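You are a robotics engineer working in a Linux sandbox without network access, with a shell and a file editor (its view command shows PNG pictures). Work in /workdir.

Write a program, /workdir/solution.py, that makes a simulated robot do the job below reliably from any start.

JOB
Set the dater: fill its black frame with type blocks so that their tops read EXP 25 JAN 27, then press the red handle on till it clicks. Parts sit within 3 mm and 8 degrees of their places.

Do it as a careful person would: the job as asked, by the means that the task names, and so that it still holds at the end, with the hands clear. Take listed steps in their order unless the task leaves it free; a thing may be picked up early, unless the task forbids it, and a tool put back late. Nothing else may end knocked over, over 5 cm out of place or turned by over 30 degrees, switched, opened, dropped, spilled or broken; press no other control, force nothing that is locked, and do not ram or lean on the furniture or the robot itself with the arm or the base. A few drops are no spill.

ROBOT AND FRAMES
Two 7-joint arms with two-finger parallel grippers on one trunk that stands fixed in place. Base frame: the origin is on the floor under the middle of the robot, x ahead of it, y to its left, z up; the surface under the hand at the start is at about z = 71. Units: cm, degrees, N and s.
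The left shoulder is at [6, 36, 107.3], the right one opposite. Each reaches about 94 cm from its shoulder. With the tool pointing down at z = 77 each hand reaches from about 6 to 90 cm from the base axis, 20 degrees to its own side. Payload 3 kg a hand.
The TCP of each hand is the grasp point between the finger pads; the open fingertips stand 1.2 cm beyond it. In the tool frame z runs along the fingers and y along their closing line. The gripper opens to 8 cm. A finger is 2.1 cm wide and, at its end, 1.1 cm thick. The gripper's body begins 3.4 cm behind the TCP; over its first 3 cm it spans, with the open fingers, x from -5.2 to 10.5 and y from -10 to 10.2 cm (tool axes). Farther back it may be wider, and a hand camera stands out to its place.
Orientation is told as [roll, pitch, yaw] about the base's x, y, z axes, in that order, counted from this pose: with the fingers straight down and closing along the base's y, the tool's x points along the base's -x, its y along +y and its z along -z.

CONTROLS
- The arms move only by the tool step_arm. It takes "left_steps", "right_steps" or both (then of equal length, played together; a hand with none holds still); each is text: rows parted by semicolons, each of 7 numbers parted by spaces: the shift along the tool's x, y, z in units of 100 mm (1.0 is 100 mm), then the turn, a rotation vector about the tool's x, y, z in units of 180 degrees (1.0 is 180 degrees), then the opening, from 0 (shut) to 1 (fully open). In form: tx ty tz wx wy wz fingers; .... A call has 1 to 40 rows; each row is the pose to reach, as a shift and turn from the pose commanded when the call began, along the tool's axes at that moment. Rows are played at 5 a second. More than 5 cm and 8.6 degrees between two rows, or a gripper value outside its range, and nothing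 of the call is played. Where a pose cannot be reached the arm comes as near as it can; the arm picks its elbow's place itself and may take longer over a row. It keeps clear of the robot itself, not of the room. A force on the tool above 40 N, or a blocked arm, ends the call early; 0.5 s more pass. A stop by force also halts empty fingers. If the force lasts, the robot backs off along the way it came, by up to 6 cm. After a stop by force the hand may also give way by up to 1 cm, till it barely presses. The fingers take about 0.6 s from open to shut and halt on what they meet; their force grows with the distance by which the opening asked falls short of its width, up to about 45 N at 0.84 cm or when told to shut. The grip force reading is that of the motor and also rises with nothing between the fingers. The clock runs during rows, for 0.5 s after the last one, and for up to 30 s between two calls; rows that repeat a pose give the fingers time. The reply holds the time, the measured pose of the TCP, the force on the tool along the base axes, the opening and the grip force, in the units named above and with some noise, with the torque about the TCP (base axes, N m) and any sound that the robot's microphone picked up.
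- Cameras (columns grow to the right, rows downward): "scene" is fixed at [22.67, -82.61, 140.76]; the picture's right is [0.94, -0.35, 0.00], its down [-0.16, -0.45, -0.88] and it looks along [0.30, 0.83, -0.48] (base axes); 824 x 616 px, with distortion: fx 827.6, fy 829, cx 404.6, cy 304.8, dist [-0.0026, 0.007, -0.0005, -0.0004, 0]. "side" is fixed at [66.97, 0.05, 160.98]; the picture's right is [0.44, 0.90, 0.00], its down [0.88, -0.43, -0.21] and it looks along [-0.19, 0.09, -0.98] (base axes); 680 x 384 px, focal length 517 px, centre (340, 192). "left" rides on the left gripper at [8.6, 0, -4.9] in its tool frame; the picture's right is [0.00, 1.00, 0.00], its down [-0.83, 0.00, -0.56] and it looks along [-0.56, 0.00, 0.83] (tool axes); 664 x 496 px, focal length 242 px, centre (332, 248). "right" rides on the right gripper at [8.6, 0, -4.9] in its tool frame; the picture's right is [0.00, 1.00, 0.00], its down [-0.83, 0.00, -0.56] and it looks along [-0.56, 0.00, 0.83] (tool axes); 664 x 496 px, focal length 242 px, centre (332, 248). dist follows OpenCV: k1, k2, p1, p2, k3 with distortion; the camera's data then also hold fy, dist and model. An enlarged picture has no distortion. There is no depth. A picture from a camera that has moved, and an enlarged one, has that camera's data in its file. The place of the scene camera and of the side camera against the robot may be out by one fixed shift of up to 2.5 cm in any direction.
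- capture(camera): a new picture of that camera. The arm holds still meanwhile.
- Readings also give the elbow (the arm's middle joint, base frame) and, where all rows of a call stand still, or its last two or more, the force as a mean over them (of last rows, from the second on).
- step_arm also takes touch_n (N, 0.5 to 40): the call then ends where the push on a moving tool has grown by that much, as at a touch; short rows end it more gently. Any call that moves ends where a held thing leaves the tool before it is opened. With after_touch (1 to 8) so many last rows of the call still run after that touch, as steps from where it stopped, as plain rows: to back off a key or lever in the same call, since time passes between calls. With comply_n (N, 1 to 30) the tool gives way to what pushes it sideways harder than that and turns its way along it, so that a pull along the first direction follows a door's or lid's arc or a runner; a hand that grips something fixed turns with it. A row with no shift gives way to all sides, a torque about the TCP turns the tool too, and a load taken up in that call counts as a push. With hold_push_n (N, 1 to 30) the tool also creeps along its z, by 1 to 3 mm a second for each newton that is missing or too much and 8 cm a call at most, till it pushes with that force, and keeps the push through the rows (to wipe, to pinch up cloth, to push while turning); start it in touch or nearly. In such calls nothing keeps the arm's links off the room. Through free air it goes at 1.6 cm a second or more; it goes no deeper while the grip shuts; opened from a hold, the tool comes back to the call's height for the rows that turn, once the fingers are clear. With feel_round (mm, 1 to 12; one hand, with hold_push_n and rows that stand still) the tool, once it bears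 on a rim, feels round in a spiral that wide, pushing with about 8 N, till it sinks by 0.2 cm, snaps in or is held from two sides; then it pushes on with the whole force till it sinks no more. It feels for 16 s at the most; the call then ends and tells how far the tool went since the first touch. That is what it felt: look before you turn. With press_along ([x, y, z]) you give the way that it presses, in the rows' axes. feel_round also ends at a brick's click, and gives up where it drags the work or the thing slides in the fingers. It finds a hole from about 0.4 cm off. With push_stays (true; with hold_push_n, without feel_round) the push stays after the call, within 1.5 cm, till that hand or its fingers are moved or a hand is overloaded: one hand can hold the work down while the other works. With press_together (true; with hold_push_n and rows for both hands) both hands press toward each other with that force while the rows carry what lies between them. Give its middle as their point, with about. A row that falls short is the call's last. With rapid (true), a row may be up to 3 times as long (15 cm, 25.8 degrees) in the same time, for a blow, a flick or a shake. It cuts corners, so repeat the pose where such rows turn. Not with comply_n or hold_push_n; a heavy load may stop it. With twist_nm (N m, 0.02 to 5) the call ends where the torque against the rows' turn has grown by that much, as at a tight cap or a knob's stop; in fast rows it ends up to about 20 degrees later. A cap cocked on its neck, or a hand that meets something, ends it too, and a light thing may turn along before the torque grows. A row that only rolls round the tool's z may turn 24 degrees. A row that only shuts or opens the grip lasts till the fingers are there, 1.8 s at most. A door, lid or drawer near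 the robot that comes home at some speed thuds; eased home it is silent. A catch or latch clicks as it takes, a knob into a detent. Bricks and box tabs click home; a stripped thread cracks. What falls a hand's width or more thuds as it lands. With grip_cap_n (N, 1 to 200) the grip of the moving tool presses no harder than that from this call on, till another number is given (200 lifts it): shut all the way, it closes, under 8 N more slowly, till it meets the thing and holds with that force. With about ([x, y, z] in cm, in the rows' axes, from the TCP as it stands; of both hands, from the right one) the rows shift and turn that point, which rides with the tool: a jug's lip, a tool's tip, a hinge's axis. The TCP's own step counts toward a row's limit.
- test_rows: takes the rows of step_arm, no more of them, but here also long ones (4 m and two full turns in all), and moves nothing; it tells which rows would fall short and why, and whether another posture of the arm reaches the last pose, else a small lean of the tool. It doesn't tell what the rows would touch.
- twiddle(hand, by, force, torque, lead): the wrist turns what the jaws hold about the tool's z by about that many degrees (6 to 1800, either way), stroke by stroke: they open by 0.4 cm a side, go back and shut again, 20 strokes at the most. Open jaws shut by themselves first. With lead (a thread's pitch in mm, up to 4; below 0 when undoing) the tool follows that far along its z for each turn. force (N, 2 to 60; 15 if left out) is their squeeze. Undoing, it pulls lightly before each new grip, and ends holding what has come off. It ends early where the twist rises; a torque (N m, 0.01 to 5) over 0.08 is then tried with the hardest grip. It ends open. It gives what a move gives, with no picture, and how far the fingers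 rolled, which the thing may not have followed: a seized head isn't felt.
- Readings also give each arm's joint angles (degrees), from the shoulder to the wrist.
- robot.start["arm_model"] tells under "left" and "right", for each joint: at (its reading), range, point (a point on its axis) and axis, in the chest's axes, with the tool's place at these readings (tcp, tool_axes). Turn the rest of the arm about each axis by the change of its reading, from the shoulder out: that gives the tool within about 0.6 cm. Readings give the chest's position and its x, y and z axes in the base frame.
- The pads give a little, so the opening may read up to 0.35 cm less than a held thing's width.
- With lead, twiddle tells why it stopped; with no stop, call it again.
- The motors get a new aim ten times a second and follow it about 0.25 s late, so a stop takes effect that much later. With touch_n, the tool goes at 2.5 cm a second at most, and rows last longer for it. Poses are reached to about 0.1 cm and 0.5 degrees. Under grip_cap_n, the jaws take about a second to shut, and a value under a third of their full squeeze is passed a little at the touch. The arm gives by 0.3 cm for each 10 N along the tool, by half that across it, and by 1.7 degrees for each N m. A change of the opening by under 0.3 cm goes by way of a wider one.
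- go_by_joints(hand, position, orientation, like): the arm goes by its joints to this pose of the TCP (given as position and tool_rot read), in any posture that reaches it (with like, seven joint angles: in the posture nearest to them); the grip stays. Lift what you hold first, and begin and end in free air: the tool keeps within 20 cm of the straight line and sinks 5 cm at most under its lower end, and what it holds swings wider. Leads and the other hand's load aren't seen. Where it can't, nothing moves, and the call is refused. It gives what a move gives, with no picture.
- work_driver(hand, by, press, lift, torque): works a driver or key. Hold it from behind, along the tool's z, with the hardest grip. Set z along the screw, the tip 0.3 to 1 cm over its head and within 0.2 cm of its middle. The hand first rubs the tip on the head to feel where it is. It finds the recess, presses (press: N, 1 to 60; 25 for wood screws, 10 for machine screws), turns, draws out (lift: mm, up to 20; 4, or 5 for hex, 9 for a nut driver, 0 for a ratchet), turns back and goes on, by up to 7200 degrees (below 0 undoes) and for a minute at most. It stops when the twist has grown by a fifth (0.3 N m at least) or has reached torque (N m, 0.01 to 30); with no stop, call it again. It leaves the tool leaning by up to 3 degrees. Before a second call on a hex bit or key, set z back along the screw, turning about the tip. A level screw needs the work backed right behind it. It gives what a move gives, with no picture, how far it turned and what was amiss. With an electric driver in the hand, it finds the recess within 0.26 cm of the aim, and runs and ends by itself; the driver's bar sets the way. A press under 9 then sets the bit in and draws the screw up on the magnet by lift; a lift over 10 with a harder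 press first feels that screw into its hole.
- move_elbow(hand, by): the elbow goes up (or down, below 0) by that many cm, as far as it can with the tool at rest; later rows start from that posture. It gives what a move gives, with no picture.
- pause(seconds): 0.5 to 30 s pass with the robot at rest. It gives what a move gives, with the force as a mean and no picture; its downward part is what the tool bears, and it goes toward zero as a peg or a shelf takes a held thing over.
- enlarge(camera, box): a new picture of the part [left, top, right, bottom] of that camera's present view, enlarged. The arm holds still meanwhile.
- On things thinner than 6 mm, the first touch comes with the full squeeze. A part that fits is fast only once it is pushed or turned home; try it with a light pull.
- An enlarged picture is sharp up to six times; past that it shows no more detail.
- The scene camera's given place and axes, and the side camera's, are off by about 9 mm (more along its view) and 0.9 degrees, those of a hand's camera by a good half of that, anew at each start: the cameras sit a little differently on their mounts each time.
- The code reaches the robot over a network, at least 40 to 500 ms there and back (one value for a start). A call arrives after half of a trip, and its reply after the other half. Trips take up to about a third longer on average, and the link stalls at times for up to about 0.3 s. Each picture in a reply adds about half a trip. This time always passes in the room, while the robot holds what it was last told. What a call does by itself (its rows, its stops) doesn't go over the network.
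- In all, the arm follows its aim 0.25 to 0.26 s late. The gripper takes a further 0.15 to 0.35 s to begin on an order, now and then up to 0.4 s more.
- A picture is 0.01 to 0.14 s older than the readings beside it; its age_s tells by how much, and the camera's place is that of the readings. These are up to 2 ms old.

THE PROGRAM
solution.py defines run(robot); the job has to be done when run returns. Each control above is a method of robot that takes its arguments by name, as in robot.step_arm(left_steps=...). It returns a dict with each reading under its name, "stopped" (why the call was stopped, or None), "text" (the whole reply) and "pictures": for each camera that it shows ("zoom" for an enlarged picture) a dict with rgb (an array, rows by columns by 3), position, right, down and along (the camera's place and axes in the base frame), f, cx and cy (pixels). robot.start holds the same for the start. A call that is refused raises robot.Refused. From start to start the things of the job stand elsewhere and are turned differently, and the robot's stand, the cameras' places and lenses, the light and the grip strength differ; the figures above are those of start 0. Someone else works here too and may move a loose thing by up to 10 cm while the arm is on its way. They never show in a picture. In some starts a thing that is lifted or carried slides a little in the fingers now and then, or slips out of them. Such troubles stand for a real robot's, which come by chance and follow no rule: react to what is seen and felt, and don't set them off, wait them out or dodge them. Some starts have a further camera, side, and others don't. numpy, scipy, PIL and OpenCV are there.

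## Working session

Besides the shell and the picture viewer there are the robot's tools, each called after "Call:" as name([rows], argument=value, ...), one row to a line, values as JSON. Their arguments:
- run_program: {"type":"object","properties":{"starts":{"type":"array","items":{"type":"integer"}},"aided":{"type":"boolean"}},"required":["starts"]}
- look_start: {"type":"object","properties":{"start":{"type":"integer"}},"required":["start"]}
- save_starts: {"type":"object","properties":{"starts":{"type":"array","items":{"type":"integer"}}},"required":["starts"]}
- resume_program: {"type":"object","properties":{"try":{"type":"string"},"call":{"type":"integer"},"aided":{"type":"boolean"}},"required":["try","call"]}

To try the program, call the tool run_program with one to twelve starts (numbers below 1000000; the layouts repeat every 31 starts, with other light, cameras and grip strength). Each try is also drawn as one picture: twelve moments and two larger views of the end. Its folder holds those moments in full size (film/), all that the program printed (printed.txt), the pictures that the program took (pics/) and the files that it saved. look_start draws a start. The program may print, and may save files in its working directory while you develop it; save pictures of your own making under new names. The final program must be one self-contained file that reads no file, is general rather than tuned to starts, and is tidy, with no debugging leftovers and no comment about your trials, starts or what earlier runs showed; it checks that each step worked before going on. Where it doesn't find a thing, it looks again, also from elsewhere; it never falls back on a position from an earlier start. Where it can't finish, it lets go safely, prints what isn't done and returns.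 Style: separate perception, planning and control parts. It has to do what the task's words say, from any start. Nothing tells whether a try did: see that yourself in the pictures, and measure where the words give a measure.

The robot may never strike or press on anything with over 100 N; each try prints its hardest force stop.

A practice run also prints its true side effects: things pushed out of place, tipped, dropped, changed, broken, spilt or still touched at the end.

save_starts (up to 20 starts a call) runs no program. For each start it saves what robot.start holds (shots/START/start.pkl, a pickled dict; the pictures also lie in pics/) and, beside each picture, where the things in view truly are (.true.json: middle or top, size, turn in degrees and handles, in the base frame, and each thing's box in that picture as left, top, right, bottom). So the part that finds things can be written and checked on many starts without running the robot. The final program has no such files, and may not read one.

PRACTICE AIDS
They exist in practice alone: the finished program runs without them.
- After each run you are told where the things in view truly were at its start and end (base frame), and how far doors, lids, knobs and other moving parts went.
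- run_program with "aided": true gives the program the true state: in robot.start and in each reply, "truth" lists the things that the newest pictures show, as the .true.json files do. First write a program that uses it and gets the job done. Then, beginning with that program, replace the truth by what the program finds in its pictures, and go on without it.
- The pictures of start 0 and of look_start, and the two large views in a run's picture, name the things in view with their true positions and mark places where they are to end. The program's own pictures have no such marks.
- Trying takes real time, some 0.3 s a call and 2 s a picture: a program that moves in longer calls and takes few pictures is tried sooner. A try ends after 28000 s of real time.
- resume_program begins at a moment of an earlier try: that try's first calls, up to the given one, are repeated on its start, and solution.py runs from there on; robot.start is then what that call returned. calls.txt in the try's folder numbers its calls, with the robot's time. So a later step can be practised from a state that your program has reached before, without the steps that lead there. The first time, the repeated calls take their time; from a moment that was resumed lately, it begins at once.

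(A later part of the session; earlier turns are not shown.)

```bash
cd /workdir; cat src/f_plan.py
```

```text
# ======================================================================================
# Planning
# ======================================================================================

HAND_LENGTH, WRIST_OFFSET, ARM_SPAN, WRIST_PLAY = 20.7, 8.8, 71.9, 150.0
WRIST_ROOM = 9.3  # the least height of the wrist's middle over the table
CAMERA_PLACE = np.array([8.6, 0.0, -4.9])
FINGER_TIP, PAD_MIDDLE, PAD_HALF = 1.2, 0.3, 0.9
STEEP_LEAN, MAX_LEAN, TIP_CLEARANCE = 43.0, 62.0, 0.16
LOW_CLUTTER, TALL_CLUTTER = 1.9, 4.0  # likely and possible heights where the table isn't bare
NEVER, SHUNNED = 1000.0, 30.0  # costs

FINGER_POINTS = np.vstack([
    lattice(np.linspace(-1.05, 1.05, 5), np.linspace(0, thickness, 4), [z])
    for z, thickness in ((FINGER_TIP, 1.3), (0.3, 1.4), (-0.6, 1.5), (-1.5, 2.1), (-2.3, 2.6))])
BODY_POINTS = np.vstack([
    lattice(np.linspace(-3.1, 3.1, 6), np.linspace(-10.25, 10.25, 17), [-3.45]),
    lattice([-3.1, 3.1], np.linspace(-10.25, 10.25, 17), [-4.8, -6.2, -7.6, -9.0]),
    lattice([-5.3, -4.2], [-1.4, 0, 1.4], [-4.6, -6.0, -7.4]),
    lattice([9.8], [-1.4, 0, 1.4], [-5.1]),
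    lattice([7.7, 11.1], [-1.4, 0, 1.4], [-6.5]),
    lattice([-4.6, 8.8], [-2.6, 0, 2.6], [-10.3, -12.0])])


def gripper_points(opening):
    finger = FINGER_POINTS + [0, opening / 2, 0]
    return np.vstack([finger, finger * [1, -1, 1], BODY_POINTS])


@dataclass(eq=False)
class Reach:
    """Which tool poses an arm can take. The methods take a pose or a stack of them."""

    shoulder: np.ndarray
    middle_roll: float  # the wrist's roll in the middle of its range

    def stretch_and_roll(self, tools):
        axis, back = tools[..., :3, 2], -tools[..., :3, 0]
        line = tools[..., :3, 3] - HAND_LENGTH * axis - self.shoulder
        along = np.sum(line * axis, axis=-1)
        across = line - along[..., None] * axis
        stretch = np.hypot(along, np.linalg.norm(across, axis=-1) - WRIST_OFFSET)
        roll = np.arctan2(np.sum(np.cross(back, across) * axis, -1), np.sum(back * across, -1))
        return stretch, wrap(np.degrees(roll) - self.middle_roll)

    def roll(self, tools):
        return self.stretch_and_roll(tools)[1]

    def wrist_sags(self, tools):
        """Whether the tool points so far outward that the wrist may sink too near the table."""
        aside = wrap(heading(tools[..., :3, 2]) - heading(tools[..., :3, 3] - self.shoulder))
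        lean = np.radians(lean_of(tools))
        wrist = tools[..., 2, 3] + HAND_LENGTH * np.cos(lean) - WRIST_OFFSET * np.sin(lean)
        return (wrist < TABLE_GUESS + WRIST_ROOM) & (np.abs(aside) < 44)

    def cost(self, tools):
        stretch, roll = self.stretch_and_roll(tools)
        spare, play = ARM_SPAN - stretch, WRIST_PLAY - np.abs(roll)
        return (0.6 * np.clip(2.0 - spare, 0, 2) + 0.04 * np.clip(25 - play, 0, 25)
                + NEVER * ((spare < 0.25) | (play < 0) | self.wrist_sags(tools)))

    def unwound(self, tool):
        """Yaw and lean of the tool, the yaw counted the way the wrist can turn."""
        yaw, lean = yaw_and_lean(tool[:3, :3] @ TOOL_DOWN)
        near = heading(tool[:3, 3] - self.shoulder) + self.middle_roll + self.roll(tool)
        return near + wrap(yaw - near), lean

    def line(self, start, goal, step):
        """Poses from start to goal, at most a step and 8 degrees apart."""
        (yaw, lean), (end_yaw, end_lean) = self.unwound(start), self.unwound(goal)
        angle = abs(end_yaw - yaw) + np.linalg.norm(end_lean - lean)
        count = int(np.ceil(max(distance(start, goal) / step, angle / min(8, 4 * step), 1)))
        return [tool_pose(start[:3, 3] + t * (goal[:3, 3] - start[:3, 3]),
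                          yaw + t * (end_yaw - yaw), lean + t * (end_lean - lean))
                for t in np.arange(1, count + 1) / count]

    def route(self, start, goal, points, floor, step):
        """Poses that go up, over and towards the goal, with the points above the floor."""
        top = raised(start, points, floor)
        rise = self.line(start, top, min(step, 2.0)) if distance(start, top) > 0.1 else []
        over = self.line(top, raised(goal, points, floor), step)
        return rise + [raised(pose, points, floor) for pose in over]


def raised(tool, points, floor):
    """The pose, lifted as far as it takes to have these points of the tool over the floor."""
    return shifted(tool, UP * max(0.0, floor - place_points(tool, points)[:, 2].min()))


def approach(tool, points, floor):
    """The pose over the floor from which the fingers come down on both sides of a part."""
    way = UP - tool[2, 1] * tool[:3, 1]
    return shifted(tool, way / way[2] * distance(raised(tool, points, floor), tool))


def camera_at(place, rot):
    """The pose of the tool, turned that way, that has its camera at a place."""
    return make_pose(rot, place - rot @ CAMERA_PLACE)


def lean_of(tools):
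    return 180 - tilt_of(tools)


class Obstacles:
    """Height maps of everything on the table but one part."""

    CELL = 0.1
    MARGINS = ((0.1, NEVER), (0.3, 2.5), (0.6, 0.7))  # each with the cost of not keeping it

    def __init__(self, scene, without=None):
        self.table = scene.table
        self.corner = np.array(WORK_MIDDLE) - WORK_REACH
        size = int(2 * WORK_REACH / self.CELL) + 1
        rest = slab(REST_SIZE) - UP * FRAME_SIZE[2]
        solids = [place_points(scene.frame, corners) for corners in (slab(FRAME_SIZE), rest)]
        solids += [place_points(part.pose, corners) for part in scene.parts
                   if part is not without for corners in part.solids()]
        self.heights = heights = np.full((size, size), scene.table, np.float32)
        for corners in sorted(solids, key=lambda each: each[:, 2].max()):
            cv2.fillConvexPoly(heights, self.footprint(corners), float(corners[:, 2].max()))
        self.maps = [cv2.dilate(heights, self.disc(margin)) + margin for margin, _ in self.MARGINS]

        clutter = cv2.resize(np.uint8(~scene.bare), (size, size), interpolation=cv2.INTER_NEAREST)
        if without is not None:
            cv2.fillConvexPoly(clutter, self.footprint(place_points(without.pose,
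                                                                    without.corners())), 0)
        self.clutter = cv2.morphologyEx(clutter, cv2.MORPH_OPEN, self.disc(0.6)) > 0
        self.room = self.CELL * ndimage.distance_transform_edt(
            ~self.clutter & (heights < scene.table + 0.1))

    def disc(self, radius):
        across = 2 * round(radius / self.CELL) + 1
        return cv2.getStructuringElement(cv2.MORPH_ELLIPSE, (across, across))

    def footprint(self, corners):
        return cv2.convexHull(np.int32(np.round((corners[:, :2] - self.corner) / self.CELL)))

    def cells(self, points):
        index = np.int32((points[..., :2] - self.corner) / self.CELL + 0.5)
        index = np.clip(index, 0, len(self.clutter) - 1)
        return index[..., 1], index[..., 0]

    def cost(self, tools, openings):
        """How close the open gripper comes to things, for each pose of a stack."""
        costs = np.zeros(len(tools))
        for opening in np.unique(openings):
            chosen = openings == opening
            points = place_in_each(tools[chosen], gripper_points(opening))
            cells, z = self.cells(points), points[..., 2]
            over = np.where(self.clutter[cells], z - self.table, np.inf)
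            lowest, body = over.min(axis=1), over[:, -len(BODY_POINTS):].min(axis=1)
            costs[chosen] = (2.0 * (lowest < LOW_CLUTTER - 0.02)
                             + 12.0 * np.clip(LOW_CLUTTER - 0.7 - lowest, 0, None)
                             + 2.0 * np.clip(TALL_CLUTTER - body, 0, None)
                             + 12.0 * (body < LOW_CLUTTER + 0.4))
            for heights, (_, cost) in zip(self.maps, self.MARGINS):
                costs[chosen] += cost * np.any(z < heights[cells], axis=1)
        return costs


@dataclass
class Grasps:
    """Tool poses in a part's axes, each with the width gripped, an opening and costs."""

    tools: np.ndarray
    holds: np.ndarray  # the same, once the pads have turned the part square to them
    widths: np.ndarray
    openings: np.ndarray
    costs: np.ndarray
    fitting_costs: np.ndarray  # added when the part is to go straight into its seat


def lowest_grip(rot, up, height):
    """How far over a lying block's middle the TCP is when the fingertips just clear the table."""
    return TIP_CLEARANCE - (FINGER_POINTS @ rot.T @ up).min() - height / 2


def side_grasps(width):
    """Grips on two opposite sides of a block, with the tool swung about its closing line."""
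    pad = lattice(np.linspace(-0.8, 0.8, 9), [0], PAD_MIDDLE + np.linspace(-0.8, 0.8, 9))
    for quarter, swing in product(range(4), range(-180, 180, 5)):
        side, gripped = (BLOCK_DEPTH, width) if quarter % 2 else (width, BLOCK_DEPTH)
        rot = turn((0, swing, 0)) @ TOOL_DOWN
        upright, way = abs(swing) < 25, np.sign(swing)
        offsets = np.arange(-2, 3) * 0.3
        if not upright:
            offsets = np.r_[offsets, way * (lowest_grip(rot, (way, 0, 0), side) + offsets[2:4])]
        depths = (0.4, 0.15, -0.2, -0.5, -0.8, -1.1, -1.5) if abs(swing) < 115 else (
            -0.5, -0.8, -1.1, -1.5, -1.8, -2.1)
        for x, z in product(offsets, depths):
            spots = pad @ rot.T + (x, 0, z)
            touch = spots[(np.abs(spots[:, 0]) < side / 2) & (np.abs(spots[:, 2] + 1.1) < 1.1)]
            area = len(touch) / len(pad) * (2 * PAD_HALF) ** 2
            if area < 1.1 or (upright and z < -0.3):
                continue
            cost = 1.2 * max(0, 2.0 - area) + 0.8 * abs(touch[:, 0].mean())
            cost += 3.0 * x * x * upright + 0.8 * (z > 0) + 2.0 * (z > 0.3)
            fitting = 6.0 * (quarter % 2) + 6.0 * (swing != 0) + 0.1 * abs(swing)
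            fitting += 3.0 * (swing < -5) + NEVER * (abs(swing) > 20 or z < -0.3)
            askew = swing % 10 == 0 and abs(swing) <= 50 and x * swing <= 0 and -0.6 < z < 0.3
            hold = level_pose((0, 0, 0), 90 * quarter) @ make_pose(rot, (x, 0, z))
            for twist in (0, 15, -15, 30, -30, 42, -42) if askew else (0,):
                tool = level_pose((0, 0, 0), twist) @ hold
                span = np.abs(direction(twist)[:2]) @ (gripped, side)
                for slack, extra in ((1.2, 0.0), (0.6, 1.0)):
                    yield (tool, hold, gripped, round(span + slack, 1),
                           cost + extra + 0.15 * abs(twist), fitting + NEVER * (twist != 0))


def end_grasps(width):
    """Grips on the top and the type of a block that lies on its side."""
    for quarter, yaw, swing in product(range(4), (90, -90), range(-45, 50, 15)):
        lying = turn(UP * 90 * quarter) @ turn((0, 90, 0))
        rot, up = lying @ turn(UP * yaw) @ turn((0, swing, 0)) @ TOOL_DOWN, lying[:, 2]
        height = max(0.3, lowest_grip(rot, up, BLOCK_DEPTH if quarter % 2 else width))
        tool = make_pose(rot, up * height - UP * BLOCK_HEIGHT / 2)
        for slack, extra in ((1.2, 2.0), (0.6, 3.0)):
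            yield tool, tool, BLOCK_HEIGHT, BLOCK_HEIGHT + slack, extra, NEVER


def foot_grasps(width):
    """Grips on the narrow foot of a block that is upside down."""
    for quarter in range(4):
        gripped = width - 0.4 if quarter % 2 else BLOCK_DEPTH - 0.6
        tool = level_pose(-UP * (BLOCK_BODY + FINGER_TIP + 0.1), 90 * quarter)
        yield tool, tool, gripped, round(gripped + 1.2, 1), 4.0, NEVER


def handle_grasps():
    """Grips on the round knob; best with the fingers closing along the handle."""
    for yaw, swing in product(range(0, 360, 15), range(-115, 120, 5)):
        rot, askew = turn(UP * yaw) @ turn((0, swing, 0)) @ TOOL_DOWN, abs(yaw % 180 - 90)
        if abs(swing) > 45 and askew > 30:
            continue
        fitting = 0.04 * askew + 0.15 * abs(swing) + NEVER * (askew > 45 or abs(swing) > 35)
        for back in (0.0, 0.4) if abs(swing) > 35 else (0.0,):
            tool = make_pose(rot, UP * (KNOB_HEIGHT - 1.1) - rot[:, 2] * (PAD_MIDDLE + back))
            for slack, extra in ((1.8, back), (0.8, back + 1.0)):
                yield tool, tool, 2 * KNOB_RADIUS, 2 * KNOB_RADIUS + slack, extra, fitting


@lru_cache(None)
def grasps_of(name):
    width = block_width(name)
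    rows = handle_grasps() if name == HANDLE else [
        *side_grasps(width), *end_grasps(width), *foot_grasps(width)]
    return Grasps(*map(np.array, zip(*rows)))


@lru_cache(None)
def resting_costs(name, up):
    """The cost of each grasp for a part that is to be put down with this axis of it upward."""
    grasps = grasps_of(name)
    vertical = np.array(up) @ grasps.holds[:, :3]
    lowest = ((vertical[:, :3] @ gripper_points(4.0).T).min(axis=1) + vertical[:, 3]
              - (Part(name, None).corners() @ up).min())
    too_flat = -vertical[:, 2] < np.cos(np.radians(MAX_LEAN))
    return grasps.costs + 1.0 * (lowest < 0.3) + NEVER * (too_flat | (lowest < 0.12))


@dataclass
class Transfer:
    """One step for a part: into its seat, or to a place on the table from which it gets there.

    grasp and hold are the tool's pose in the part's axes before and after the fingers shut.
    With no width to grip, the part is dragged under the fingertips.
    """

    cost: float
    reach: Reach
    grasp: np.ndarray
    hold: np.ndarray
    width: float
    opening: float
    goal: np.ndarray
    final: bool

    def holds(self, part):
        """How the part may end up between the pads, from square to askew, with its width."""
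        holds = [between(self.hold, self.grasp, share) for share in np.linspace(0, 1, 7)]
        spans = np.array([np.ptp(part.solids()[0] @ hold[:3, 1]) for hold in holds])
        return list(zip(holds, self.width + spans - spans[0]))


class Planner:
    """Finds ways to get one part into its seat, the best first."""

    STOPOVER, TURNING = 7.0, (0.0, 14.0, 42.0)  # costs; of turning, by the quarter turns

    def __init__(self, scene, part, seat, fitter, helper, shunned=()):
        self.scene, self.part, self.seat = scene, part, seat
        self.fitter, self.helper, self.shunned = fitter, helper, shunned
        self.obstacles = Obstacles(scene, without=part)
        self.grasps = grasps_of(part.name)
        ends = (0, 180) if part.name == HANDLE else (0,)
        self.seats = [seat @ level_pose((0, 0, 0), yaw) for yaw in ends]
        self.seat_costs = [self.cost_in_seat(each) for each in self.seats]

    def cost_at(self, reach, tools, openings, costs):
        """Adds to the costs what it takes to hold these tool poses."""
        lean = lean_of(tools)
        costs = costs + reach.cost(tools) + 0.04 * lean + NEVER * (lean > MAX_LEAN)
        for tool in self.shunned:
            costs += SHUNNED * ((np.linalg.norm((tools - tool)[:, :3, 3], axis=1) < 5)
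                                & (np.linalg.norm((tools - tool)[:, :3, :3], axis=(1, 2)) < 0.4))
        fine = costs < NEVER
        costs[fine] += self.obstacles.cost(tools[fine], openings[fine])
        return costs

    def crowding(self, seat):
        """For each grasp, the cost of the shut fingers coming down near the next block's top."""
        tools = self.grasps.tools
        x, _, z = place_in_each(tools, FINGER_POINTS).transpose(2, 0, 1)
        gap = np.full(len(tools), np.inf)
        for other in self.scene.parts:
            if other is not self.part and distance(other.pose, seat) < 3.5:
                away = (np.linalg.inv(seat) @ other.pose)[0, 3]
                extent = np.where(z < 0.2, np.sign(away) * x, -np.inf).max(axis=1)
                gap = np.minimum(gap, abs(away) - block_width(other.name) / 2 - extent)
        return 14 * np.clip(0.25 - gap, 0, None) + NEVER * (gap < -0.12)

    def cost_in_seat(self, seat):
        tools = seat @ self.grasps.tools
        costs = self.grasps.fitting_costs + self.fitter.cost(tools) + self.crowding(seat)
        tips = (tools[:, 2, :3] @ FINGER_POINTS.T).min(axis=1) + tools[:, 2, 3]
        tools[:, 2, 3] += np.clip(self.scene.frame[2, 3] + 0.7 - tips, 0, None)
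        return self.cost_at(self.fitter, tools, self.grasps.widths + 0.8, costs)

    def transfer(self, cost, reach, index, goal, final):
        grasps = self.grasps
        return Transfer(cost, reach, grasps.tools[index], grasps.holds[index], grasps.widths[index],
                        grasps.openings[index], goal, final)

    def direct(self, pose):
        """Transfers from this pose straight into the seat."""
        found = []
        for seat, seat_costs in zip(self.seats, self.seat_costs):
            fit = np.flatnonzero(seat_costs < NEVER)
            costs = self.cost_at(self.fitter, pose @ self.grasps.tools[fit],
                                 self.grasps.openings[fit], (self.grasps.costs + seat_costs)[fit])
            found += [self.transfer(cost, self.fitter, index, seat, True)
                      for index, cost in zip(fit, costs) if cost < NEVER]
        return sorted(found, key=lambda each: each.cost)

    def resting_poses(self, rot, source):
        """Free places on the table for the part, lying that way up, and their costs."""
        turns = np.array([level_pose((0, 0, 0), yaw) @ make_pose(rot) for yaw in range(0, 360, 20)])
        spots = plane_grid(WORK_MIDDLE, WORK_REACH - 5, 1.5, self.scene.table).reshape(-1, 3)
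        away = np.linalg.norm(spots[:, :2] - self.fitter.shoulder[:2], axis=1)
        room = self.obstacles.room[self.obstacles.cells(spots)]
        costs = (0.04 * np.linalg.norm(spots - source, axis=1) + 0.8 * np.clip(4.5 - room, 0, None)
                 + 0.04 * np.linalg.norm(spots - self.seat[:3, 3], axis=1)
                 + 0.15 * np.clip(away - 72, 0, None) + NEVER * (room < 2.2))
        roomy = np.argsort(costs + np.clip(12 - room, 0, None))[:150:5]
        best = [i for i in np.union1d(np.argsort(costs)[:80], roomy) if costs[i] < NEVER]
        poses = np.tile(turns, (len(best), 1, 1))
        poses[:, :3, 3] = np.repeat(spots[best], len(turns), axis=0)
        poses[:, 2, 3] -= (self.part.corners() @ rot[2]).min()
        outline = np.vstack([t * self.part.corners() for t in (0.3, 0.6, 1.0)])
        cells = self.obstacles.cells(place_in_each(poses, outline))
        gap = self.obstacles.room[cells].min(axis=1, initial=np.inf)
        costs = np.repeat(costs[best], len(turns)) + 1.5 * np.clip(1.5 - gap, 0, None)
        return poses[gap > 0.6], costs[gap > 0.6]

    def place_aside(self, reach, hold, opening):
        """A free place on which to put the held part down, or None."""
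        pose = self.part.pose
        rests, costs = self.resting_poses(nearest_way_up(pose), pose[:3, 3])
        costs += 0.3 * (3 - np.sum(rests[:, :3, :3] * pose[:3, :3], axis=(1, 2)))
        costs = self.cost_at(reach, rests @ hold, np.full(len(rests), opening), costs)
        return rests[costs.argmin()] if np.any(costs < NEVER) else None

    def pick_costs(self, reach, pose, rot):
        """The cost of each grasp at this pose, if the part is to be put down that way up."""
        costs = resting_costs(self.part.name, tuple(rot[2])) + 2.5 * (reach is self.helper)
        fine = costs < NEVER
        costs[fine] = self.cost_at(reach, pose @ self.grasps.tools[fine],
                                   self.grasps.openings[fine], costs[fine])
        return costs

    def by_stopover(self, rot):
        """Transfers onto the table, that way up, to places from which there is a way on."""
        pose = self.part.pose
        rests, rest_costs = self.resting_poses(rot, pose[:3, 3])
        rest_costs += 0.15 * (3 - np.sum(rests[:, :3, :3] * pose[:3, :3], axis=(1, 2)))
        options = []
        for reach in (self.fitter, self.helper):
            costs = self.pick_costs(reach, pose, rot)
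            kinds = {}
            for i in np.argsort(costs)[:np.count_nonzero(costs < NEVER)]:
                kinds.setdefault(tuple(np.round(self.grasps.tools[i, :3, :3], 2).ravel()), i)
            for i in list(kinds.values())[:8]:
                totals = self.cost_at(reach, rests @ self.grasps.holds[i],
                                      np.full(len(rests), self.grasps.openings[i]),
                                      rest_costs + costs[i] + self.STOPOVER)
                options += [self.transfer(totals[j], reach, i, rests[j], False)
                            for j in np.argsort(totals)[:150] if totals[j] < NEVER]
        return self.with_way_on(options, 80 if rot is STANDING else 400)

    def with_way_on(self, options, most_goals):
        """The best of these transfers, once the cost of what has to follow is added."""
        found, onward_costs, least = [], {}, NEVER
        for option in sorted(options, key=lambda each: each.cost):
            key = option.goal.tobytes()
            if (option.cost + self.TURNING[quarter_turns(option.goal)] > least
                    or len(onward_costs) > most_goals):
                break
            if key not in onward_costs:
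                onward_costs[key] = self.onward_cost(option.goal)
            option.cost += onward_costs[key]
            if option.cost < least:
                found, least = [option], option.cost
        return found

    def onward_cost(self, pose):
        """The cost of getting the part from this pose into its seat; a guess unless it stands."""
        if quarter_turns(pose) == 0:
            return min([each.cost for each in self.direct(pose)], default=NEVER)
        pose = laid_flat(self.part, pose, self.scene.table)
        turning = min(self.pick_costs(reach, pose, rot).min()
                      for reach, rot in product((self.fitter, self.helper), next_ways_up(pose)))
        moving = self.cost_of_taking(pose) + 2 * self.STOPOVER
        return self.TURNING[quarter_turns(pose)] + min(turning, moving)

    def drag_ways(self):
        """Shifts over the table that take the part to where there is more room, with costs."""
        obstacles, corners = self.obstacles, place_points(self.part.pose, self.part.corners())
        middle = corners.mean(axis=0)
        outline = np.vstack([middle + t * (corners - middle) for t in (0.3, 0.6, 0.9)])
        shifts = np.array([length * direction(yaw) for yaw in range(0, 360, 15)
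                           for length in (2, 4, 6.5, 9)])
        steps = np.linspace(0.1, 1, 12)[:, None, None, None] * shifts[:, None]
        swept, ends = obstacles.cells(outline + steps), obstacles.cells(middle + shifts)
        costs = (0.2 * np.linalg.norm(shifts, axis=1) + 20 * obstacles.clutter[swept].mean((0, 2))
                 + np.clip(4.0 - obstacles.room[ends], 0, None) + NEVER * (obstacles.room[ends] < 1)
                 + NEVER * (obstacles.heights[swept] > corners[:, 2].min() + 0.3).any((0, 2)))
        return [(shifts[i], costs[i]) for i in np.argsort(costs)[:25] if costs[i] < NEVER]

    def cost_of_taking(self, pose):
        return self.pick_costs(self.fitter, pose, nearest_way_up(pose)).min()

    def by_dragging(self):
        """Transfers that pull a hemmed-in part, under the fingertips, to where it can be taken."""
        pose, found = self.part.pose, []
        body = place_points(pose, self.part.solids()[0])
        tip = (*body.mean(axis=0)[:2], place_points(pose, self.part.corners())[:, 2].max())
        tools = np.array([tool_pose(tip + UP * FINGER_TIP, yaw) for yaw in range(0, 360, 15)])
        for shift, cost in self.drag_ways():
            goal = shifted(pose, shift)
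            costs = np.full(len(tools), cost + self.cost_of_taking(goal))
            for share in (0, 0.5, 1):
                costs = self.cost_at(self.fitter, make_pose(position=share * shift) @ tools,
                                     np.zeros(len(tools)), costs)
            grasp = np.linalg.inv(pose) @ tools[costs.argmin()]
            found.append(Transfer(costs.min(), self.fitter, grasp, grasp, 0, 0, goal, False))
        return found

    def transfers(self):
        """Into the seat; else to a free place, turned more upright or as it is; else dragged."""
        pose, found = self.part.pose, self.direct(self.part.pose)
        if not found or found[0].cost > self.STOPOVER:
            for rot in next_ways_up(pose):
                found += self.by_stopover(rot)
        usual = self.TURNING[quarter_turns(pose)] + 2 * self.STOPOVER
        if quarter_turns(pose) and all(each.cost > usual for each in found):
            found += [each for each in self.by_stopover(nearest_way_up(pose))
                      if self.onward_cost(each.goal) < self.onward_cost(pose) - 2]
        if self.part.name != HANDLE and all(each.cost > usual + self.STOPOVER for each in found):
            worth = min(self.cost_of_taking(pose) - self.STOPOVER, NEVER) if found else NEVER
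            found = [each for each in self.by_dragging() if each.cost < worth] or found
        return sorted(found, key=lambda each: each.cost)


def next_ways_up(pose):
    return TOPPLING if quarter_turns(pose) == 2 else [STANDING]


def viewpoints(reach, target, floor, near, slant, span, avoid=(), facing=None):
    """Tool poses from which the camera sees a point, the best first.

    The tool should be turned much as in the pose near. The camera should look from about
    that far off the vertical (slant) and that far away (span), not along a direction to
    avoid, and onto a face that looks the given way.
    """
    trials = lattice(range(0, 360, 15), (-20, 0, 15, 30, 42), (-18, 0, 18), (0, 12, 22, 32, 42),
                     (span, 1.3 * span, 1.7 * span, 2.3 * span))
    yaw, pitch, roll, off_axis, away = trials.T
    rots = Rotation.from_euler("ZYX", np.c_[yaw, -pitch, roll], degrees=True).as_matrix()
    rots = rots @ TOOL_DOWN
    sight = np.c_[-np.sin(np.radians(off_axis)), 0 * away, np.cos(np.radians(off_axis))]
    rays = np.einsum("nij,nj->ni", rots, sight)
    tools = np.tile(np.eye(4), (len(rots), 1, 1))
    tools[:, :3, :3] = rots
    tools[:, :3, 3] = target - rays * away[:, None] - rots @ CAMERA_PLACE
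    lowest = (rots[:, 2] @ gripper_points(5.0).T).min(axis=1) + tools[:, 2, 3]
    turned = np.abs(reach.roll(tools) - reach.roll(near))
    costs = (reach.cost(tools) + NEVER * (lowest < floor) + 5 * (away / span - 1) + 0.01 * turned
             + 0.12 * np.abs(np.degrees(np.arccos(np.minimum(-rays[:, 2], 1))) - slant)
             + 0.06 * lean_of(tools))
    if facing is not None:
        oblique = np.degrees(np.arccos(np.clip(-rays @ facing, -1, 1)))
        costs += 0.3 * np.clip(np.abs(oblique - 38) - 15, 0, None)
    for ray in avoid:
        costs += 12 * np.exp(-np.sum((rays - ray) ** 2, axis=1) / 0.55 ** 2)
    return [tools[i] for i in np.argsort(costs)[:40:4] if costs[i] < NEVER]
```

```bash
cd /workdir; cat src/b_things.py src/e_scene.py; cat dev/hooks.py dev/x_hide.py
```

```text
# ======================================================================================
# The parts. A pose is that of the middle of the top face: x along the text, z up.
# ======================================================================================

TABLE_GUESS = 71.0
BLOCK_DEPTH, BLOCK_HEIGHT, BLOCK_BODY = 2.2, 3.0, 2.2
BAR_Y, BAR_THICKNESS = -0.75, 0.186

FRAME_SIZE = (14.44, 3.41, 0.9)
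FRAME_TOP = 2.47  # over the table
REST_SIZE = (17.3, 5.9, 1.6)
DIVIDERS = np.array([-3.6, -1.8, 0.0, 3.2, 5.0])
POCKETS = (("EXP", -5.2), ("2", -2.7), ("5", -0.9), ("JAN", 1.6), ("2", 4.1), ("7", 5.9))
SEATED_BLOCK = 1.12  # the top of a seated block over the frame's top

HANDLE_SIZE = (14.47, 3.33, 1.6)
KNOB_RADIUS, KNOB_HEIGHT = 1.45, 4.0
SEATED_HANDLE = 1.63  # the red top of the seated handle over the frame's top

# The outlines of the type on the blocks' tops, in tenths of a millimetre.
#GLYPHS#


def block_width(text):
    return 2.8 if len(text) > 1 else 1.4


def bar_length(width):
    return 2.02 if width > 2 else 1.02


HANDLE = "handle"


def name_for(pocket):
    """The name of the part for a pocket; with no pocket, the handle."""
    return HANDLE if pocket is None else POCKETS[pocket][0]


@dataclass(eq=False)
class Part:
    """A type block, named by its text, or the handle, where it is believed to be."""

    name: str
    pose: np.ndarray
    resolution: float = 0.0  # of the picture that the pose comes from

    def solids(self):
        """The corners of the boxes that it is made of, in its own axes."""
        if self.name == HANDLE:
            radius = KNOB_RADIUS
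            return [slab(HANDLE_SIZE),
                    box_corners((-radius, -radius, 0), (radius, radius, KNOB_HEIGHT))]
        width = block_width(self.name)
        return [slab((width, BLOCK_DEPTH, BLOCK_BODY)),
                slab((width - 0.4, BLOCK_DEPTH - 0.6, BLOCK_HEIGHT))]

    def corners(self):
        return np.vstack(self.solids())


STANDING = np.eye(3)
LYING = [turn(90 * direction(yaw)) for yaw in range(0, 360, 90)]
TOPPLING = [turn(120 * direction(yaw)) for yaw in range(0, 360, 90)]  # falls on its side
UPTURNED = turn((180, 0, 0))


def nearest_way_up(pose):
    """The rotation that lays a part on the face that is lowest in this pose."""
    return max([STANDING, *LYING, UPTURNED], key=lambda rot: rot[2] @ pose[2, :3])


def quarter_turns(pose):
    """How many quarter turns it takes to stand a part up."""
    return round(tilt_of(pose) / 90)


def set_down(part, pose, way_up, table):
    """The pose, changed as little as will have the part touch the table that way up."""
    up = pose[:3, :3] @ way_up[2]
    rot = turn(unit(np.cross(up, UP)) * np.degrees(np.arccos(min(up[2], 1.0))))
    pose = make_pose(rot @ pose[:3, :3], pose[:3, 3])
    return shifted(pose, UP * (table - place_points(pose, part.corners())[:, 2].min()))


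def laid_flat(part, pose, table):
    return set_down(part, pose, nearest_way_up(pose), table)


def slab(size):
    """The corners of a box that hangs from the middle of its top face."""
    return box_corners((-size[0] / 2, -size[1] / 2, -size[2]), (size[0] / 2, size[1] / 2, 0))


# ---- What is known of the scene ------------------------------------------------------

WORK_MIDDLE, WORK_REACH, FLOOR_CELL = (65.0, 0.0), 45.0, 0.25
CLOSE_LOOK = 25.0  # pixels to the cm
HEADROOM = 1.0


def calibrate(mount, sightings):
    """Finds how the camera sits from blocks seen in several poses; returns those blocks."""
    groups = []
    for sighting in sorted(sightings, key=lambda each: -each.resolution):
        pose = label_pose(sighting)
        for part, members in groups:
            if part.name == sighting.text and distance(part.pose, pose) < 2.5:
                members.append(sighting)
                break
        else:
            groups.append((Part(sighting.text, pose, sighting.resolution), [sighting]))
    groups = [(part, members) for part, members in groups
              if any(angle_between(each.view.told, members[0].view.told) > 15 for each in members)]

    def residuals(values):
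        mount.error = small_pose(values[:6])
        misses = [values[:6] / 0.6]
        for (part, members), six in zip(groups, values[6:].reshape(-1, 6)):
            pose = part.pose @ small_pose(six)
            misses.extend(each.residuals(pose) for each in members)
        return np.concatenate(misses)

    values = np.zeros(6 + 6 * len(groups))
    for loss, scale in (("soft_l1", 10.0), ("cauchy", 2.5)):
        fit = least_squares(residuals, values, loss=loss, f_scale=scale, x_scale="jac", max_nfev=40)
        values = fit.x
    mount.error = small_pose(values[:6])
    mount.doubt = np.sqrt(np.diag(np.linalg.pinv(fit.jac.T @ fit.jac))[:3].sum())
    for (part, _), six in zip(groups, values[6:].reshape(-1, 6)):
        part.pose = part.pose @ small_pose(six)
    return [part for part, _ in groups]


class Scene:
    """The table, the frame and the parts that are not in a hand, as they were last seen."""

    def __init__(self):
        self.table = TABLE_GUESS
        self.frame = None
        self.parts = []
        self.bare = np.zeros(self.floor_grid().shape[:2], bool)

    def floor_grid(self):
        return plane_grid(WORK_MIDDLE, WORK_REACH, FLOOR_CELL, self.table)

    def named(self, name):
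        return [part for part in self.parts if part.name == name]

    def forget(self, part):
        self.parts = [other for other in self.parts if other is not part]

    def note_frame(self, pose):
        """Takes in the frame's pose; the first one also tells the table's height."""
        if self.frame is None:
            self.table, self.frame = pose[2, 3] - FRAME_TOP, pose
        self.frame = same_way_round(pose, self.frame)

    def block_pose(self, sighting):
        """The pose of a sighted block, made surer by the heights at which blocks rest."""
        pose = label_pose(sighting)
        pixel = sighting.view.project(pose[:3, 3])
        flat = laid_flat(Part(sighting.text, pose), pose, self.table)
        if is_near(flat, pose, 0.2, 2.5):
            pose, height = flat, flat[2, 3]
        elif tilt_of(pose) < 30 and sighting.resolution < CLOSE_LOOK:
            height = self.table + np.clip(pose[2, 3] - self.table, BLOCK_HEIGHT, BLOCK_HEIGHT + 0.6)
        else:
            return pose
        return make_pose(pose[:3, :3], sighting.view.on_plane(pixel, height))

    def note_blocks(self, sightings):
        """Takes in the sightings of one picture and returns the blocks they belong to."""
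        seen = []
        for sighting in sightings:
            pose = self.block_pose(sighting)
            alike = [block for block in self.named(sighting.text)
                     if block not in seen and distance(block.pose, pose) < 2.5]
            block = min(alike, key=lambda each: distance(each.pose, pose), default=None)
            if block is None:
                block = Part(sighting.text, pose)
                self.parts.append(block)
            if sighting.resolution > min(0.7 * block.resolution, CLOSE_LOOK):
                block.pose, block.resolution = pose, sighting.resolution
            seen.append(block)
        return seen

    def hidden_block(self, views, text):
        """A block that is not yet known and shows its type rather than its label, or None."""
        for pose in hidden_blocks(views, text, self.table):
            if all(distance(part.pose @ FLIP, pose @ FLIP) > 1 for part in self.parts):
                return Part(text, pose)
        return None

    def note_handle(self, view, middle, reach):
        """Takes in the handle if the picture shows it that near to a place; tells whether."""
        pose = find_handle(view, middle, reach, self.table, self.seat(None))
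        if pose is not None:
            if not self.named(HANDLE):
                self.parts.append(Part(HANDLE, pose))
            handle, = self.named(HANDLE)
            handle.pose = same_way_round(pose, handle.pose)
        return pose is not None

    def note_bare_table(self, views):
        grid = self.floor_grid()
        seeds = np.zeros_like(self.bare)
        for pose in [part.pose for part in self.parts] + [self.frame]:
            seeds |= np.linalg.norm(grid[..., :2] - pose[:2, 3], axis=-1) < 6
        self.bare = np.zeros_like(seeds)
        for view in views:
            self.bare |= bare_table(view, grid, seeds)

    def note_clutter(self, place):
        self.bare &= np.linalg.norm((self.floor_grid() - place)[..., :2], axis=-1) > 3

    def seat(self, pocket):
        """The pose that the block of this pocket is to end in; with no pocket, the handle."""
        if pocket is None:
            return self.frame @ make_pose(position=(0, 0, SEATED_HANDLE))
        return self.frame @ make_pose(position=(POCKETS[pocket][1], 0, SEATED_BLOCK))

    def seated(self, pocket):
        """The right part for this seat, if it sits in it."""
        seat = self.seat(pocket)
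        for part in self.named(name_for(pocket)):
            pose = same_way_round(part.pose, seat) if pocket is None else part.pose
            if is_near(pose, seat, 0.28, 6):
                return part
        return None

    def loose(self, pocket):
        """The nearest part that belongs in this seat and is not in a seat yet."""
        placed = [self.seated(each) for each in range(len(POCKETS))]
        return min((part for part in self.named(name_for(pocket)) if part not in placed),
                   key=lambda part: distance(part.pose, self.seat(pocket)), default=None)

    def floor(self, held=None):
        """The height that a hand, and what it holds, travels above."""
        tops = [place_points(part.pose, part.corners())[:, 2].max() for part in self.parts]
        if held is None or held.name != HANDLE:
            tops.append(self.table + HANDLE_SIZE[2] + KNOB_HEIGHT)
        return max(tops + [self.table + FRAME_TOP + SEATED_BLOCK]) + HEADROOM

    def search_places(self, first):
        """Places among the things of the job, in the order in which to search them."""
        things = np.array([pose[:3, 3] for pose in [self.frame] + [p.pose for p in self.parts]])
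        first = np.r_[(things.mean(axis=0) if first is None else first)[:2], self.table + 2]
        places = plane_grid(first, 52, 13, self.table + 2).reshape(-1, 3)
        places = [place for place in places if np.allclose(place, first)
                  or np.linalg.norm(things - place, axis=1).min() < 15]
        return sorted(places, key=lambda place: np.linalg.norm(place - first))


# ---------------- development hooks ----------------
import pickle as _pk, time as _tm, traceback as _tb
np.set_printoptions(precision=2, suppress=True, linewidth=200)
_OUT = open('log.txt', 'w'); _ST = {'t': 0, 'truth': [], 'n': 0}; _PICS = []
_N = {'exp': 'EXP', 'two': '2', 'five': '5', 'jan': 'JAN', 'seven': '7', 'one': '1', 'jun': 'JUN', 'three': '3'}
def _log(*a): print('%6.1f' % _ST['t'], *a, file=_OUT, flush=True)
def _p(T): return '[%.2f %.2f %.2f | %.1f t%.1f]' % (*T[:3, 3], yaw_and_lean(T[:3, :3])[0], tilt_of(T))
def _tp(T): return '[%.2f %.2f %.2f | %.1f l%.1f]' % (*T[:3, 3], yaw_and_lean(T[:3, :3] @ TOOL_DOWN)[0], lean_of(T))
def _true(name, pose):
    c = pose[:3, 3] + pose[:3, 2] * (1.2 if name == HANDLE else -1.5)
    T = [t for t in _ST['truth'] if (t['name'] == 'dater handle' if name == HANDLE else _N.get(t['name'].split()[0]) == name)]
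    if not T: return ''
    t = min(T, key=lambda t: np.linalg.norm(c - t['centre']))
    return ' err%s yaw%.1f tilt %s' % (c - t['centre'], wrap(heading(pose[:3, 0]) - t['yaw']), t['tilt'])
class _Robot:
    def __init__(s, r): s.r = r; s.start = r.start; s.Refused = r.Refused
    def __getattr__(s, k):
        def f(**kw):
            r = getattr(s.r, k)(**kw); _ST['n'] += 1
            _ST['t'] = r.get('time', _ST['t'])
            if k in ('capture', 'enlarge'):
                _ST['truth'] = r.get('truth') or []; _ST['pic'] = _ST['n']
            if k == 'test_rows' and 'every row is in reach' not in r['text']: _log('   TEST', r['text'][:300].replace('\n', ' / '))
            if k == 'step_arm':
                ex = [l[:110] for l in r['text'].split('\n') if l and not l.startswith(('left', 'right', 'chest', 'time', 'stops so far'))]
                if 'passed its limit' in r['text']: _log('!! FORCE STOP #%d' % _ST['n'])
                h = 'left' if 'left_steps' in kw else 'right'
                _ST['q'] = r[h + '_joint angles']; _ST['text'] = ex
                if ex or 'hold_push_n' in kw: _log('   #%d' % _ST['n'], {a: b for a, b in kw.items() if 'steps' not in a and a != 'press_along'}, r[h + '_position'], r[h + '_wrist_force'], r[h + '_finger_gap'], ex)
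            return r
        return f
def _wrap(cls, name, before=None, after=None):
    old = getattr(cls, name)
    def new(self, *a, **k):
        if before: _log(before(self, *a, **k))
        try: r = old(self, *a, **k)
        except (Setback, Dropped, Unfinished) as e:
            if not hasattr(e, 'said'): e.said = 1; _log('!!', type(e).__name__, e, 'in', name)
            raise
        if after: _log(after(self, r, *a, **k))
        return r
    setattr(cls, name, new)
_pl = Arm.play
def _play(s, poses, *a, **k):
    r = _pl(s, poses, *a, **k)
    if not r and not s.stopped and 'hold_push_n' not in k: _log('!! short #%d' % _ST['n'], _tp(poses[-1]), _tp(s.pose), len(poses), _ST['q'], _ST['text'][-1:])
    return r
Arm.play = _play
_wrap(Arm, 'play'); _wrap(Arm, 'travel'); _wrap(Arm, 'glide'); _wrap(Job, 'pick'); _wrap(Job, 'reach_for'); _wrap(Job, 'drag', before=lambda s, p, g: '!! drag %s -> %s' % (_p(p.pose), _p(g))); _wrap(Job, 'fit'); _wrap(Job, 'put_down')
_wrap(Arm, 'grip', after=lambda s, r, h, *a: '  grip %s gap %.2f at %s' % (h.name, s.gap, _tp(s.pose)))
_wrap(Lookout, 'calibrate', after=lambda s, r, *a: 'calibrated %s doubt %.3f mount %s %s z %s' % (s.arm.side, s.arm.mount.doubt, s.arm.mount.error[:3, 3], turn_vector(s.arm.mount.error[:3, :3]), np.array([b.pose[2, 3] for b in r])))
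_wrap(Lookout, 'first_survey', after=lambda s, r: 'table %.2f frame %s\n' % (s.scene.table, _p(s.scene.frame)) + '\n'.join('       %s %s res %.0f' % (b.name, _p(b.pose), b.resolution) for b in s.scene.parts))
_wrap(Lookout, 'glance', after=lambda s, r, p: '  glance#%d %s %s %s res %.0f%s' % (_ST['pic'], p.name, 'seen' if r else 'MISSED', _p(p.pose), p.resolution, _true(p.name, p.pose)))
_wrap(Lookout, 'search', before=lambda s, n, p: '!! search %s near %s' % (n, p), after=lambda s, r, n, p: '   found#%d %s' % (_ST['pic'], [_p(b.pose) for b in s.scene.named(n)]))
_wrap(Lookout, 'measure_frame', after=lambda s, r, g: 'measure_frame#%d %s %s' % (_ST['pic'], r, r and _p(s.scene.frame)))
_wrap(Lookout, 'read_row', after=lambda s, r: 'row %s %s' % (r, [np.round((np.linalg.inv(s.scene.seat(k)) @ s.scene.seated(k).pose)[:3, 3], 2).tolist() for k in range(6) if s.scene.seated(k)]))
_ch = Lookout.check_hold
def _check(s):
    h = s.arm.hold; old = h.pose; _ch(s); d = h.pose @ np.linalg.inv(old)
    _log('  hold#%d' % _ST['pic'], 'MISSED' if h.pose is old else 'moved %s %s' % (h.pose[:3, 3] - old[:3, 3], turn_vector(d[:3, :3]).round(1)), _p(s.arm.held_pose()), _true(h.part.name, s.arm.held_pose()))
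Lookout.check_hold = _check
_wrap(Job, 'bring', before=lambda s, k: '== %s %s' % (name_for(k), k))
_wrap(Job, 'plan', after=lambda s, r, p, k: '  plan %s cost %.1f %s open %.1f tool %s grasp %s goal %s' % ('final' if r.final else 'STOPOVER', r.cost, 'fitter' if r.reach is s.fitter.reach else 'HELPER', r.opening, _tp(p.pose @ r.grasp), r.grasp[:3, 3], _p(r.goal)))
_wrap(Job, 'sink_block', before=lambda s, seat: '  touch at %s' % (np.linalg.inv(seat) @ s.arm.held_pose())[:3, 3], after=lambda s, r, seat: '  in %s %s' % (r if r else 'NO!!', (np.linalg.inv(seat) @ s.arm.held_pose())[:3, 3]))
_wrap(Job, 'press_handle', before=lambda s, seat: '  touch at %s' % (np.linalg.inv(seat) @ s.arm.held_pose())[:3, 3], after=lambda s, r, seat: '  on %s heard %s %s' % (r if r else 'NO!!', s.arm.clicked, (np.linalg.inv(seat) @ s.arm.held_pose())[:3, 3]))
_plan = Job.plan
def _plan_dump(s, part, pocket):
    try: return _plan(s, part, pocket)
    finally:
        if tilt_of(part.pose) > 20: _ST['d'] = _ST.get('d', 0) + 1; _pk.dump(dict(table=s.scene.table, frame=s.scene.frame, bare=s.scene.bare, parts=[(p.name, p.pose) for p in s.scene.parts], part=s.scene.parts.index(part), pocket=pocket), open('scene%d.pkl' % _ST['d'], 'wb'))
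Job.plan = _plan_dump
_run = run
def run(robot):
    t0 = _tm.time()
    try: _run(_Robot(robot))
    except Exception: _log('!! CRASH', _tb.format_exc()); raise
    _log('end calls', _ST['n'], 'real %.0f cpu %.0f' % (_tm.time() - t0, _tm.process_time()))
_wrap(Arm, 'unwind', before=lambda s, f: '!! unwind from %s %s' % (_tp(s.pose), _ST['q']), after=lambda s, r, f: '   unwound to %s' % _tp(s.pose))


# ---- sabotage: lets parts fall on the way ----
_carry = Job.carry; _SAB = {'done': set(), 'rng': None}
DROPS, LEANS, HANDLE_P = 1, (35, 45, 55), 0.0
def _sab_carry(s, tool):
    arm = s.arm; part = arm.hold.part
    if _SAB['rng'] is None: _SAB['rng'] = np.random.default_rng(int(abs(s.scene.frame[0, 3] * 1e4)))
    rng = _SAB['rng']
    if id(part) not in _SAB['done'] and not _SAB.get('busy') and distance(tool, arm.pose) > 6:
        _SAB['done'].add(id(part)); _SAB.setdefault('keep', []).append(part)
        if (rng.random() < HANDLE_P and not _SAB.get('h')) if part.name == HANDLE else (_SAB.get('n', 0) < DROPS and _SAB.get('last') != _SAB.get('pocket')):
            _SAB['n'] = _SAB.get('n', 0) + 1; _SAB['last'] = _SAB.get('pocket'); _SAB['h'] = part.name == HANDLE
            floor = s.scene.floor(part); arm.rise(floor)
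            route = arm.reach.route(arm.aim, tool, arm.points(), floor, CARRY_STEP); i = int(rng.uniform(0.1, 1.0) * len(route))
            lean = 0 if part.name == HANDLE else rng.choice(LEANS); at = route[i]
            for _ in range(10):
                T = make_pose(turn(lean * direction(rng.uniform(0, 360))) @ at[:3, :3], at[:3, 3])
                if arm.reach.cost(raised(T, arm.points(), floor)) < 1: break
            else: T = at
            with suppress(Setback): arm.travel(T, floor)
            _log('!! SABOTAGE lean', lean, _p(arm.held_pose()))
            arm.hold = None; arm.set_opening(5.0)
            raise Dropped('sabotage')
    _carry(s, tool)
Job.carry = _sab_carry
_bring = Job.bring
def _sab_bring(s, pocket):
    _SAB['pocket'] = name_for(pocket), pocket; _bring(s, pocket)
Job.bring = _sab_bring
_search = Lookout.search
def _sab_search(s, name, place):
    s.arm.picture()
    _log('   TRUE', [(t['centre'], t['yaw'], t['tilt']) for t in _ST['truth'] if (t['name'] == 'dater handle' if name == HANDLE else _N.get(t['name'].split()[0]) == name)])
    _search(s, name, place)
Lookout.search = _sab_search
_lr = Lookout.look_round
def _capped(s, *a):
    if _ST['t'] > 900: raise RuntimeError('time cap')
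    return _lr(s, *a)
Lookout.look_round = _capped
_nb = Scene.note_blocks
def _hide(s, sightings): return _nb(s, [e for e in sightings if tilt_of(label_pose(e)) < 70 or s.frame is None])
Scene.note_blocks = _hide
```

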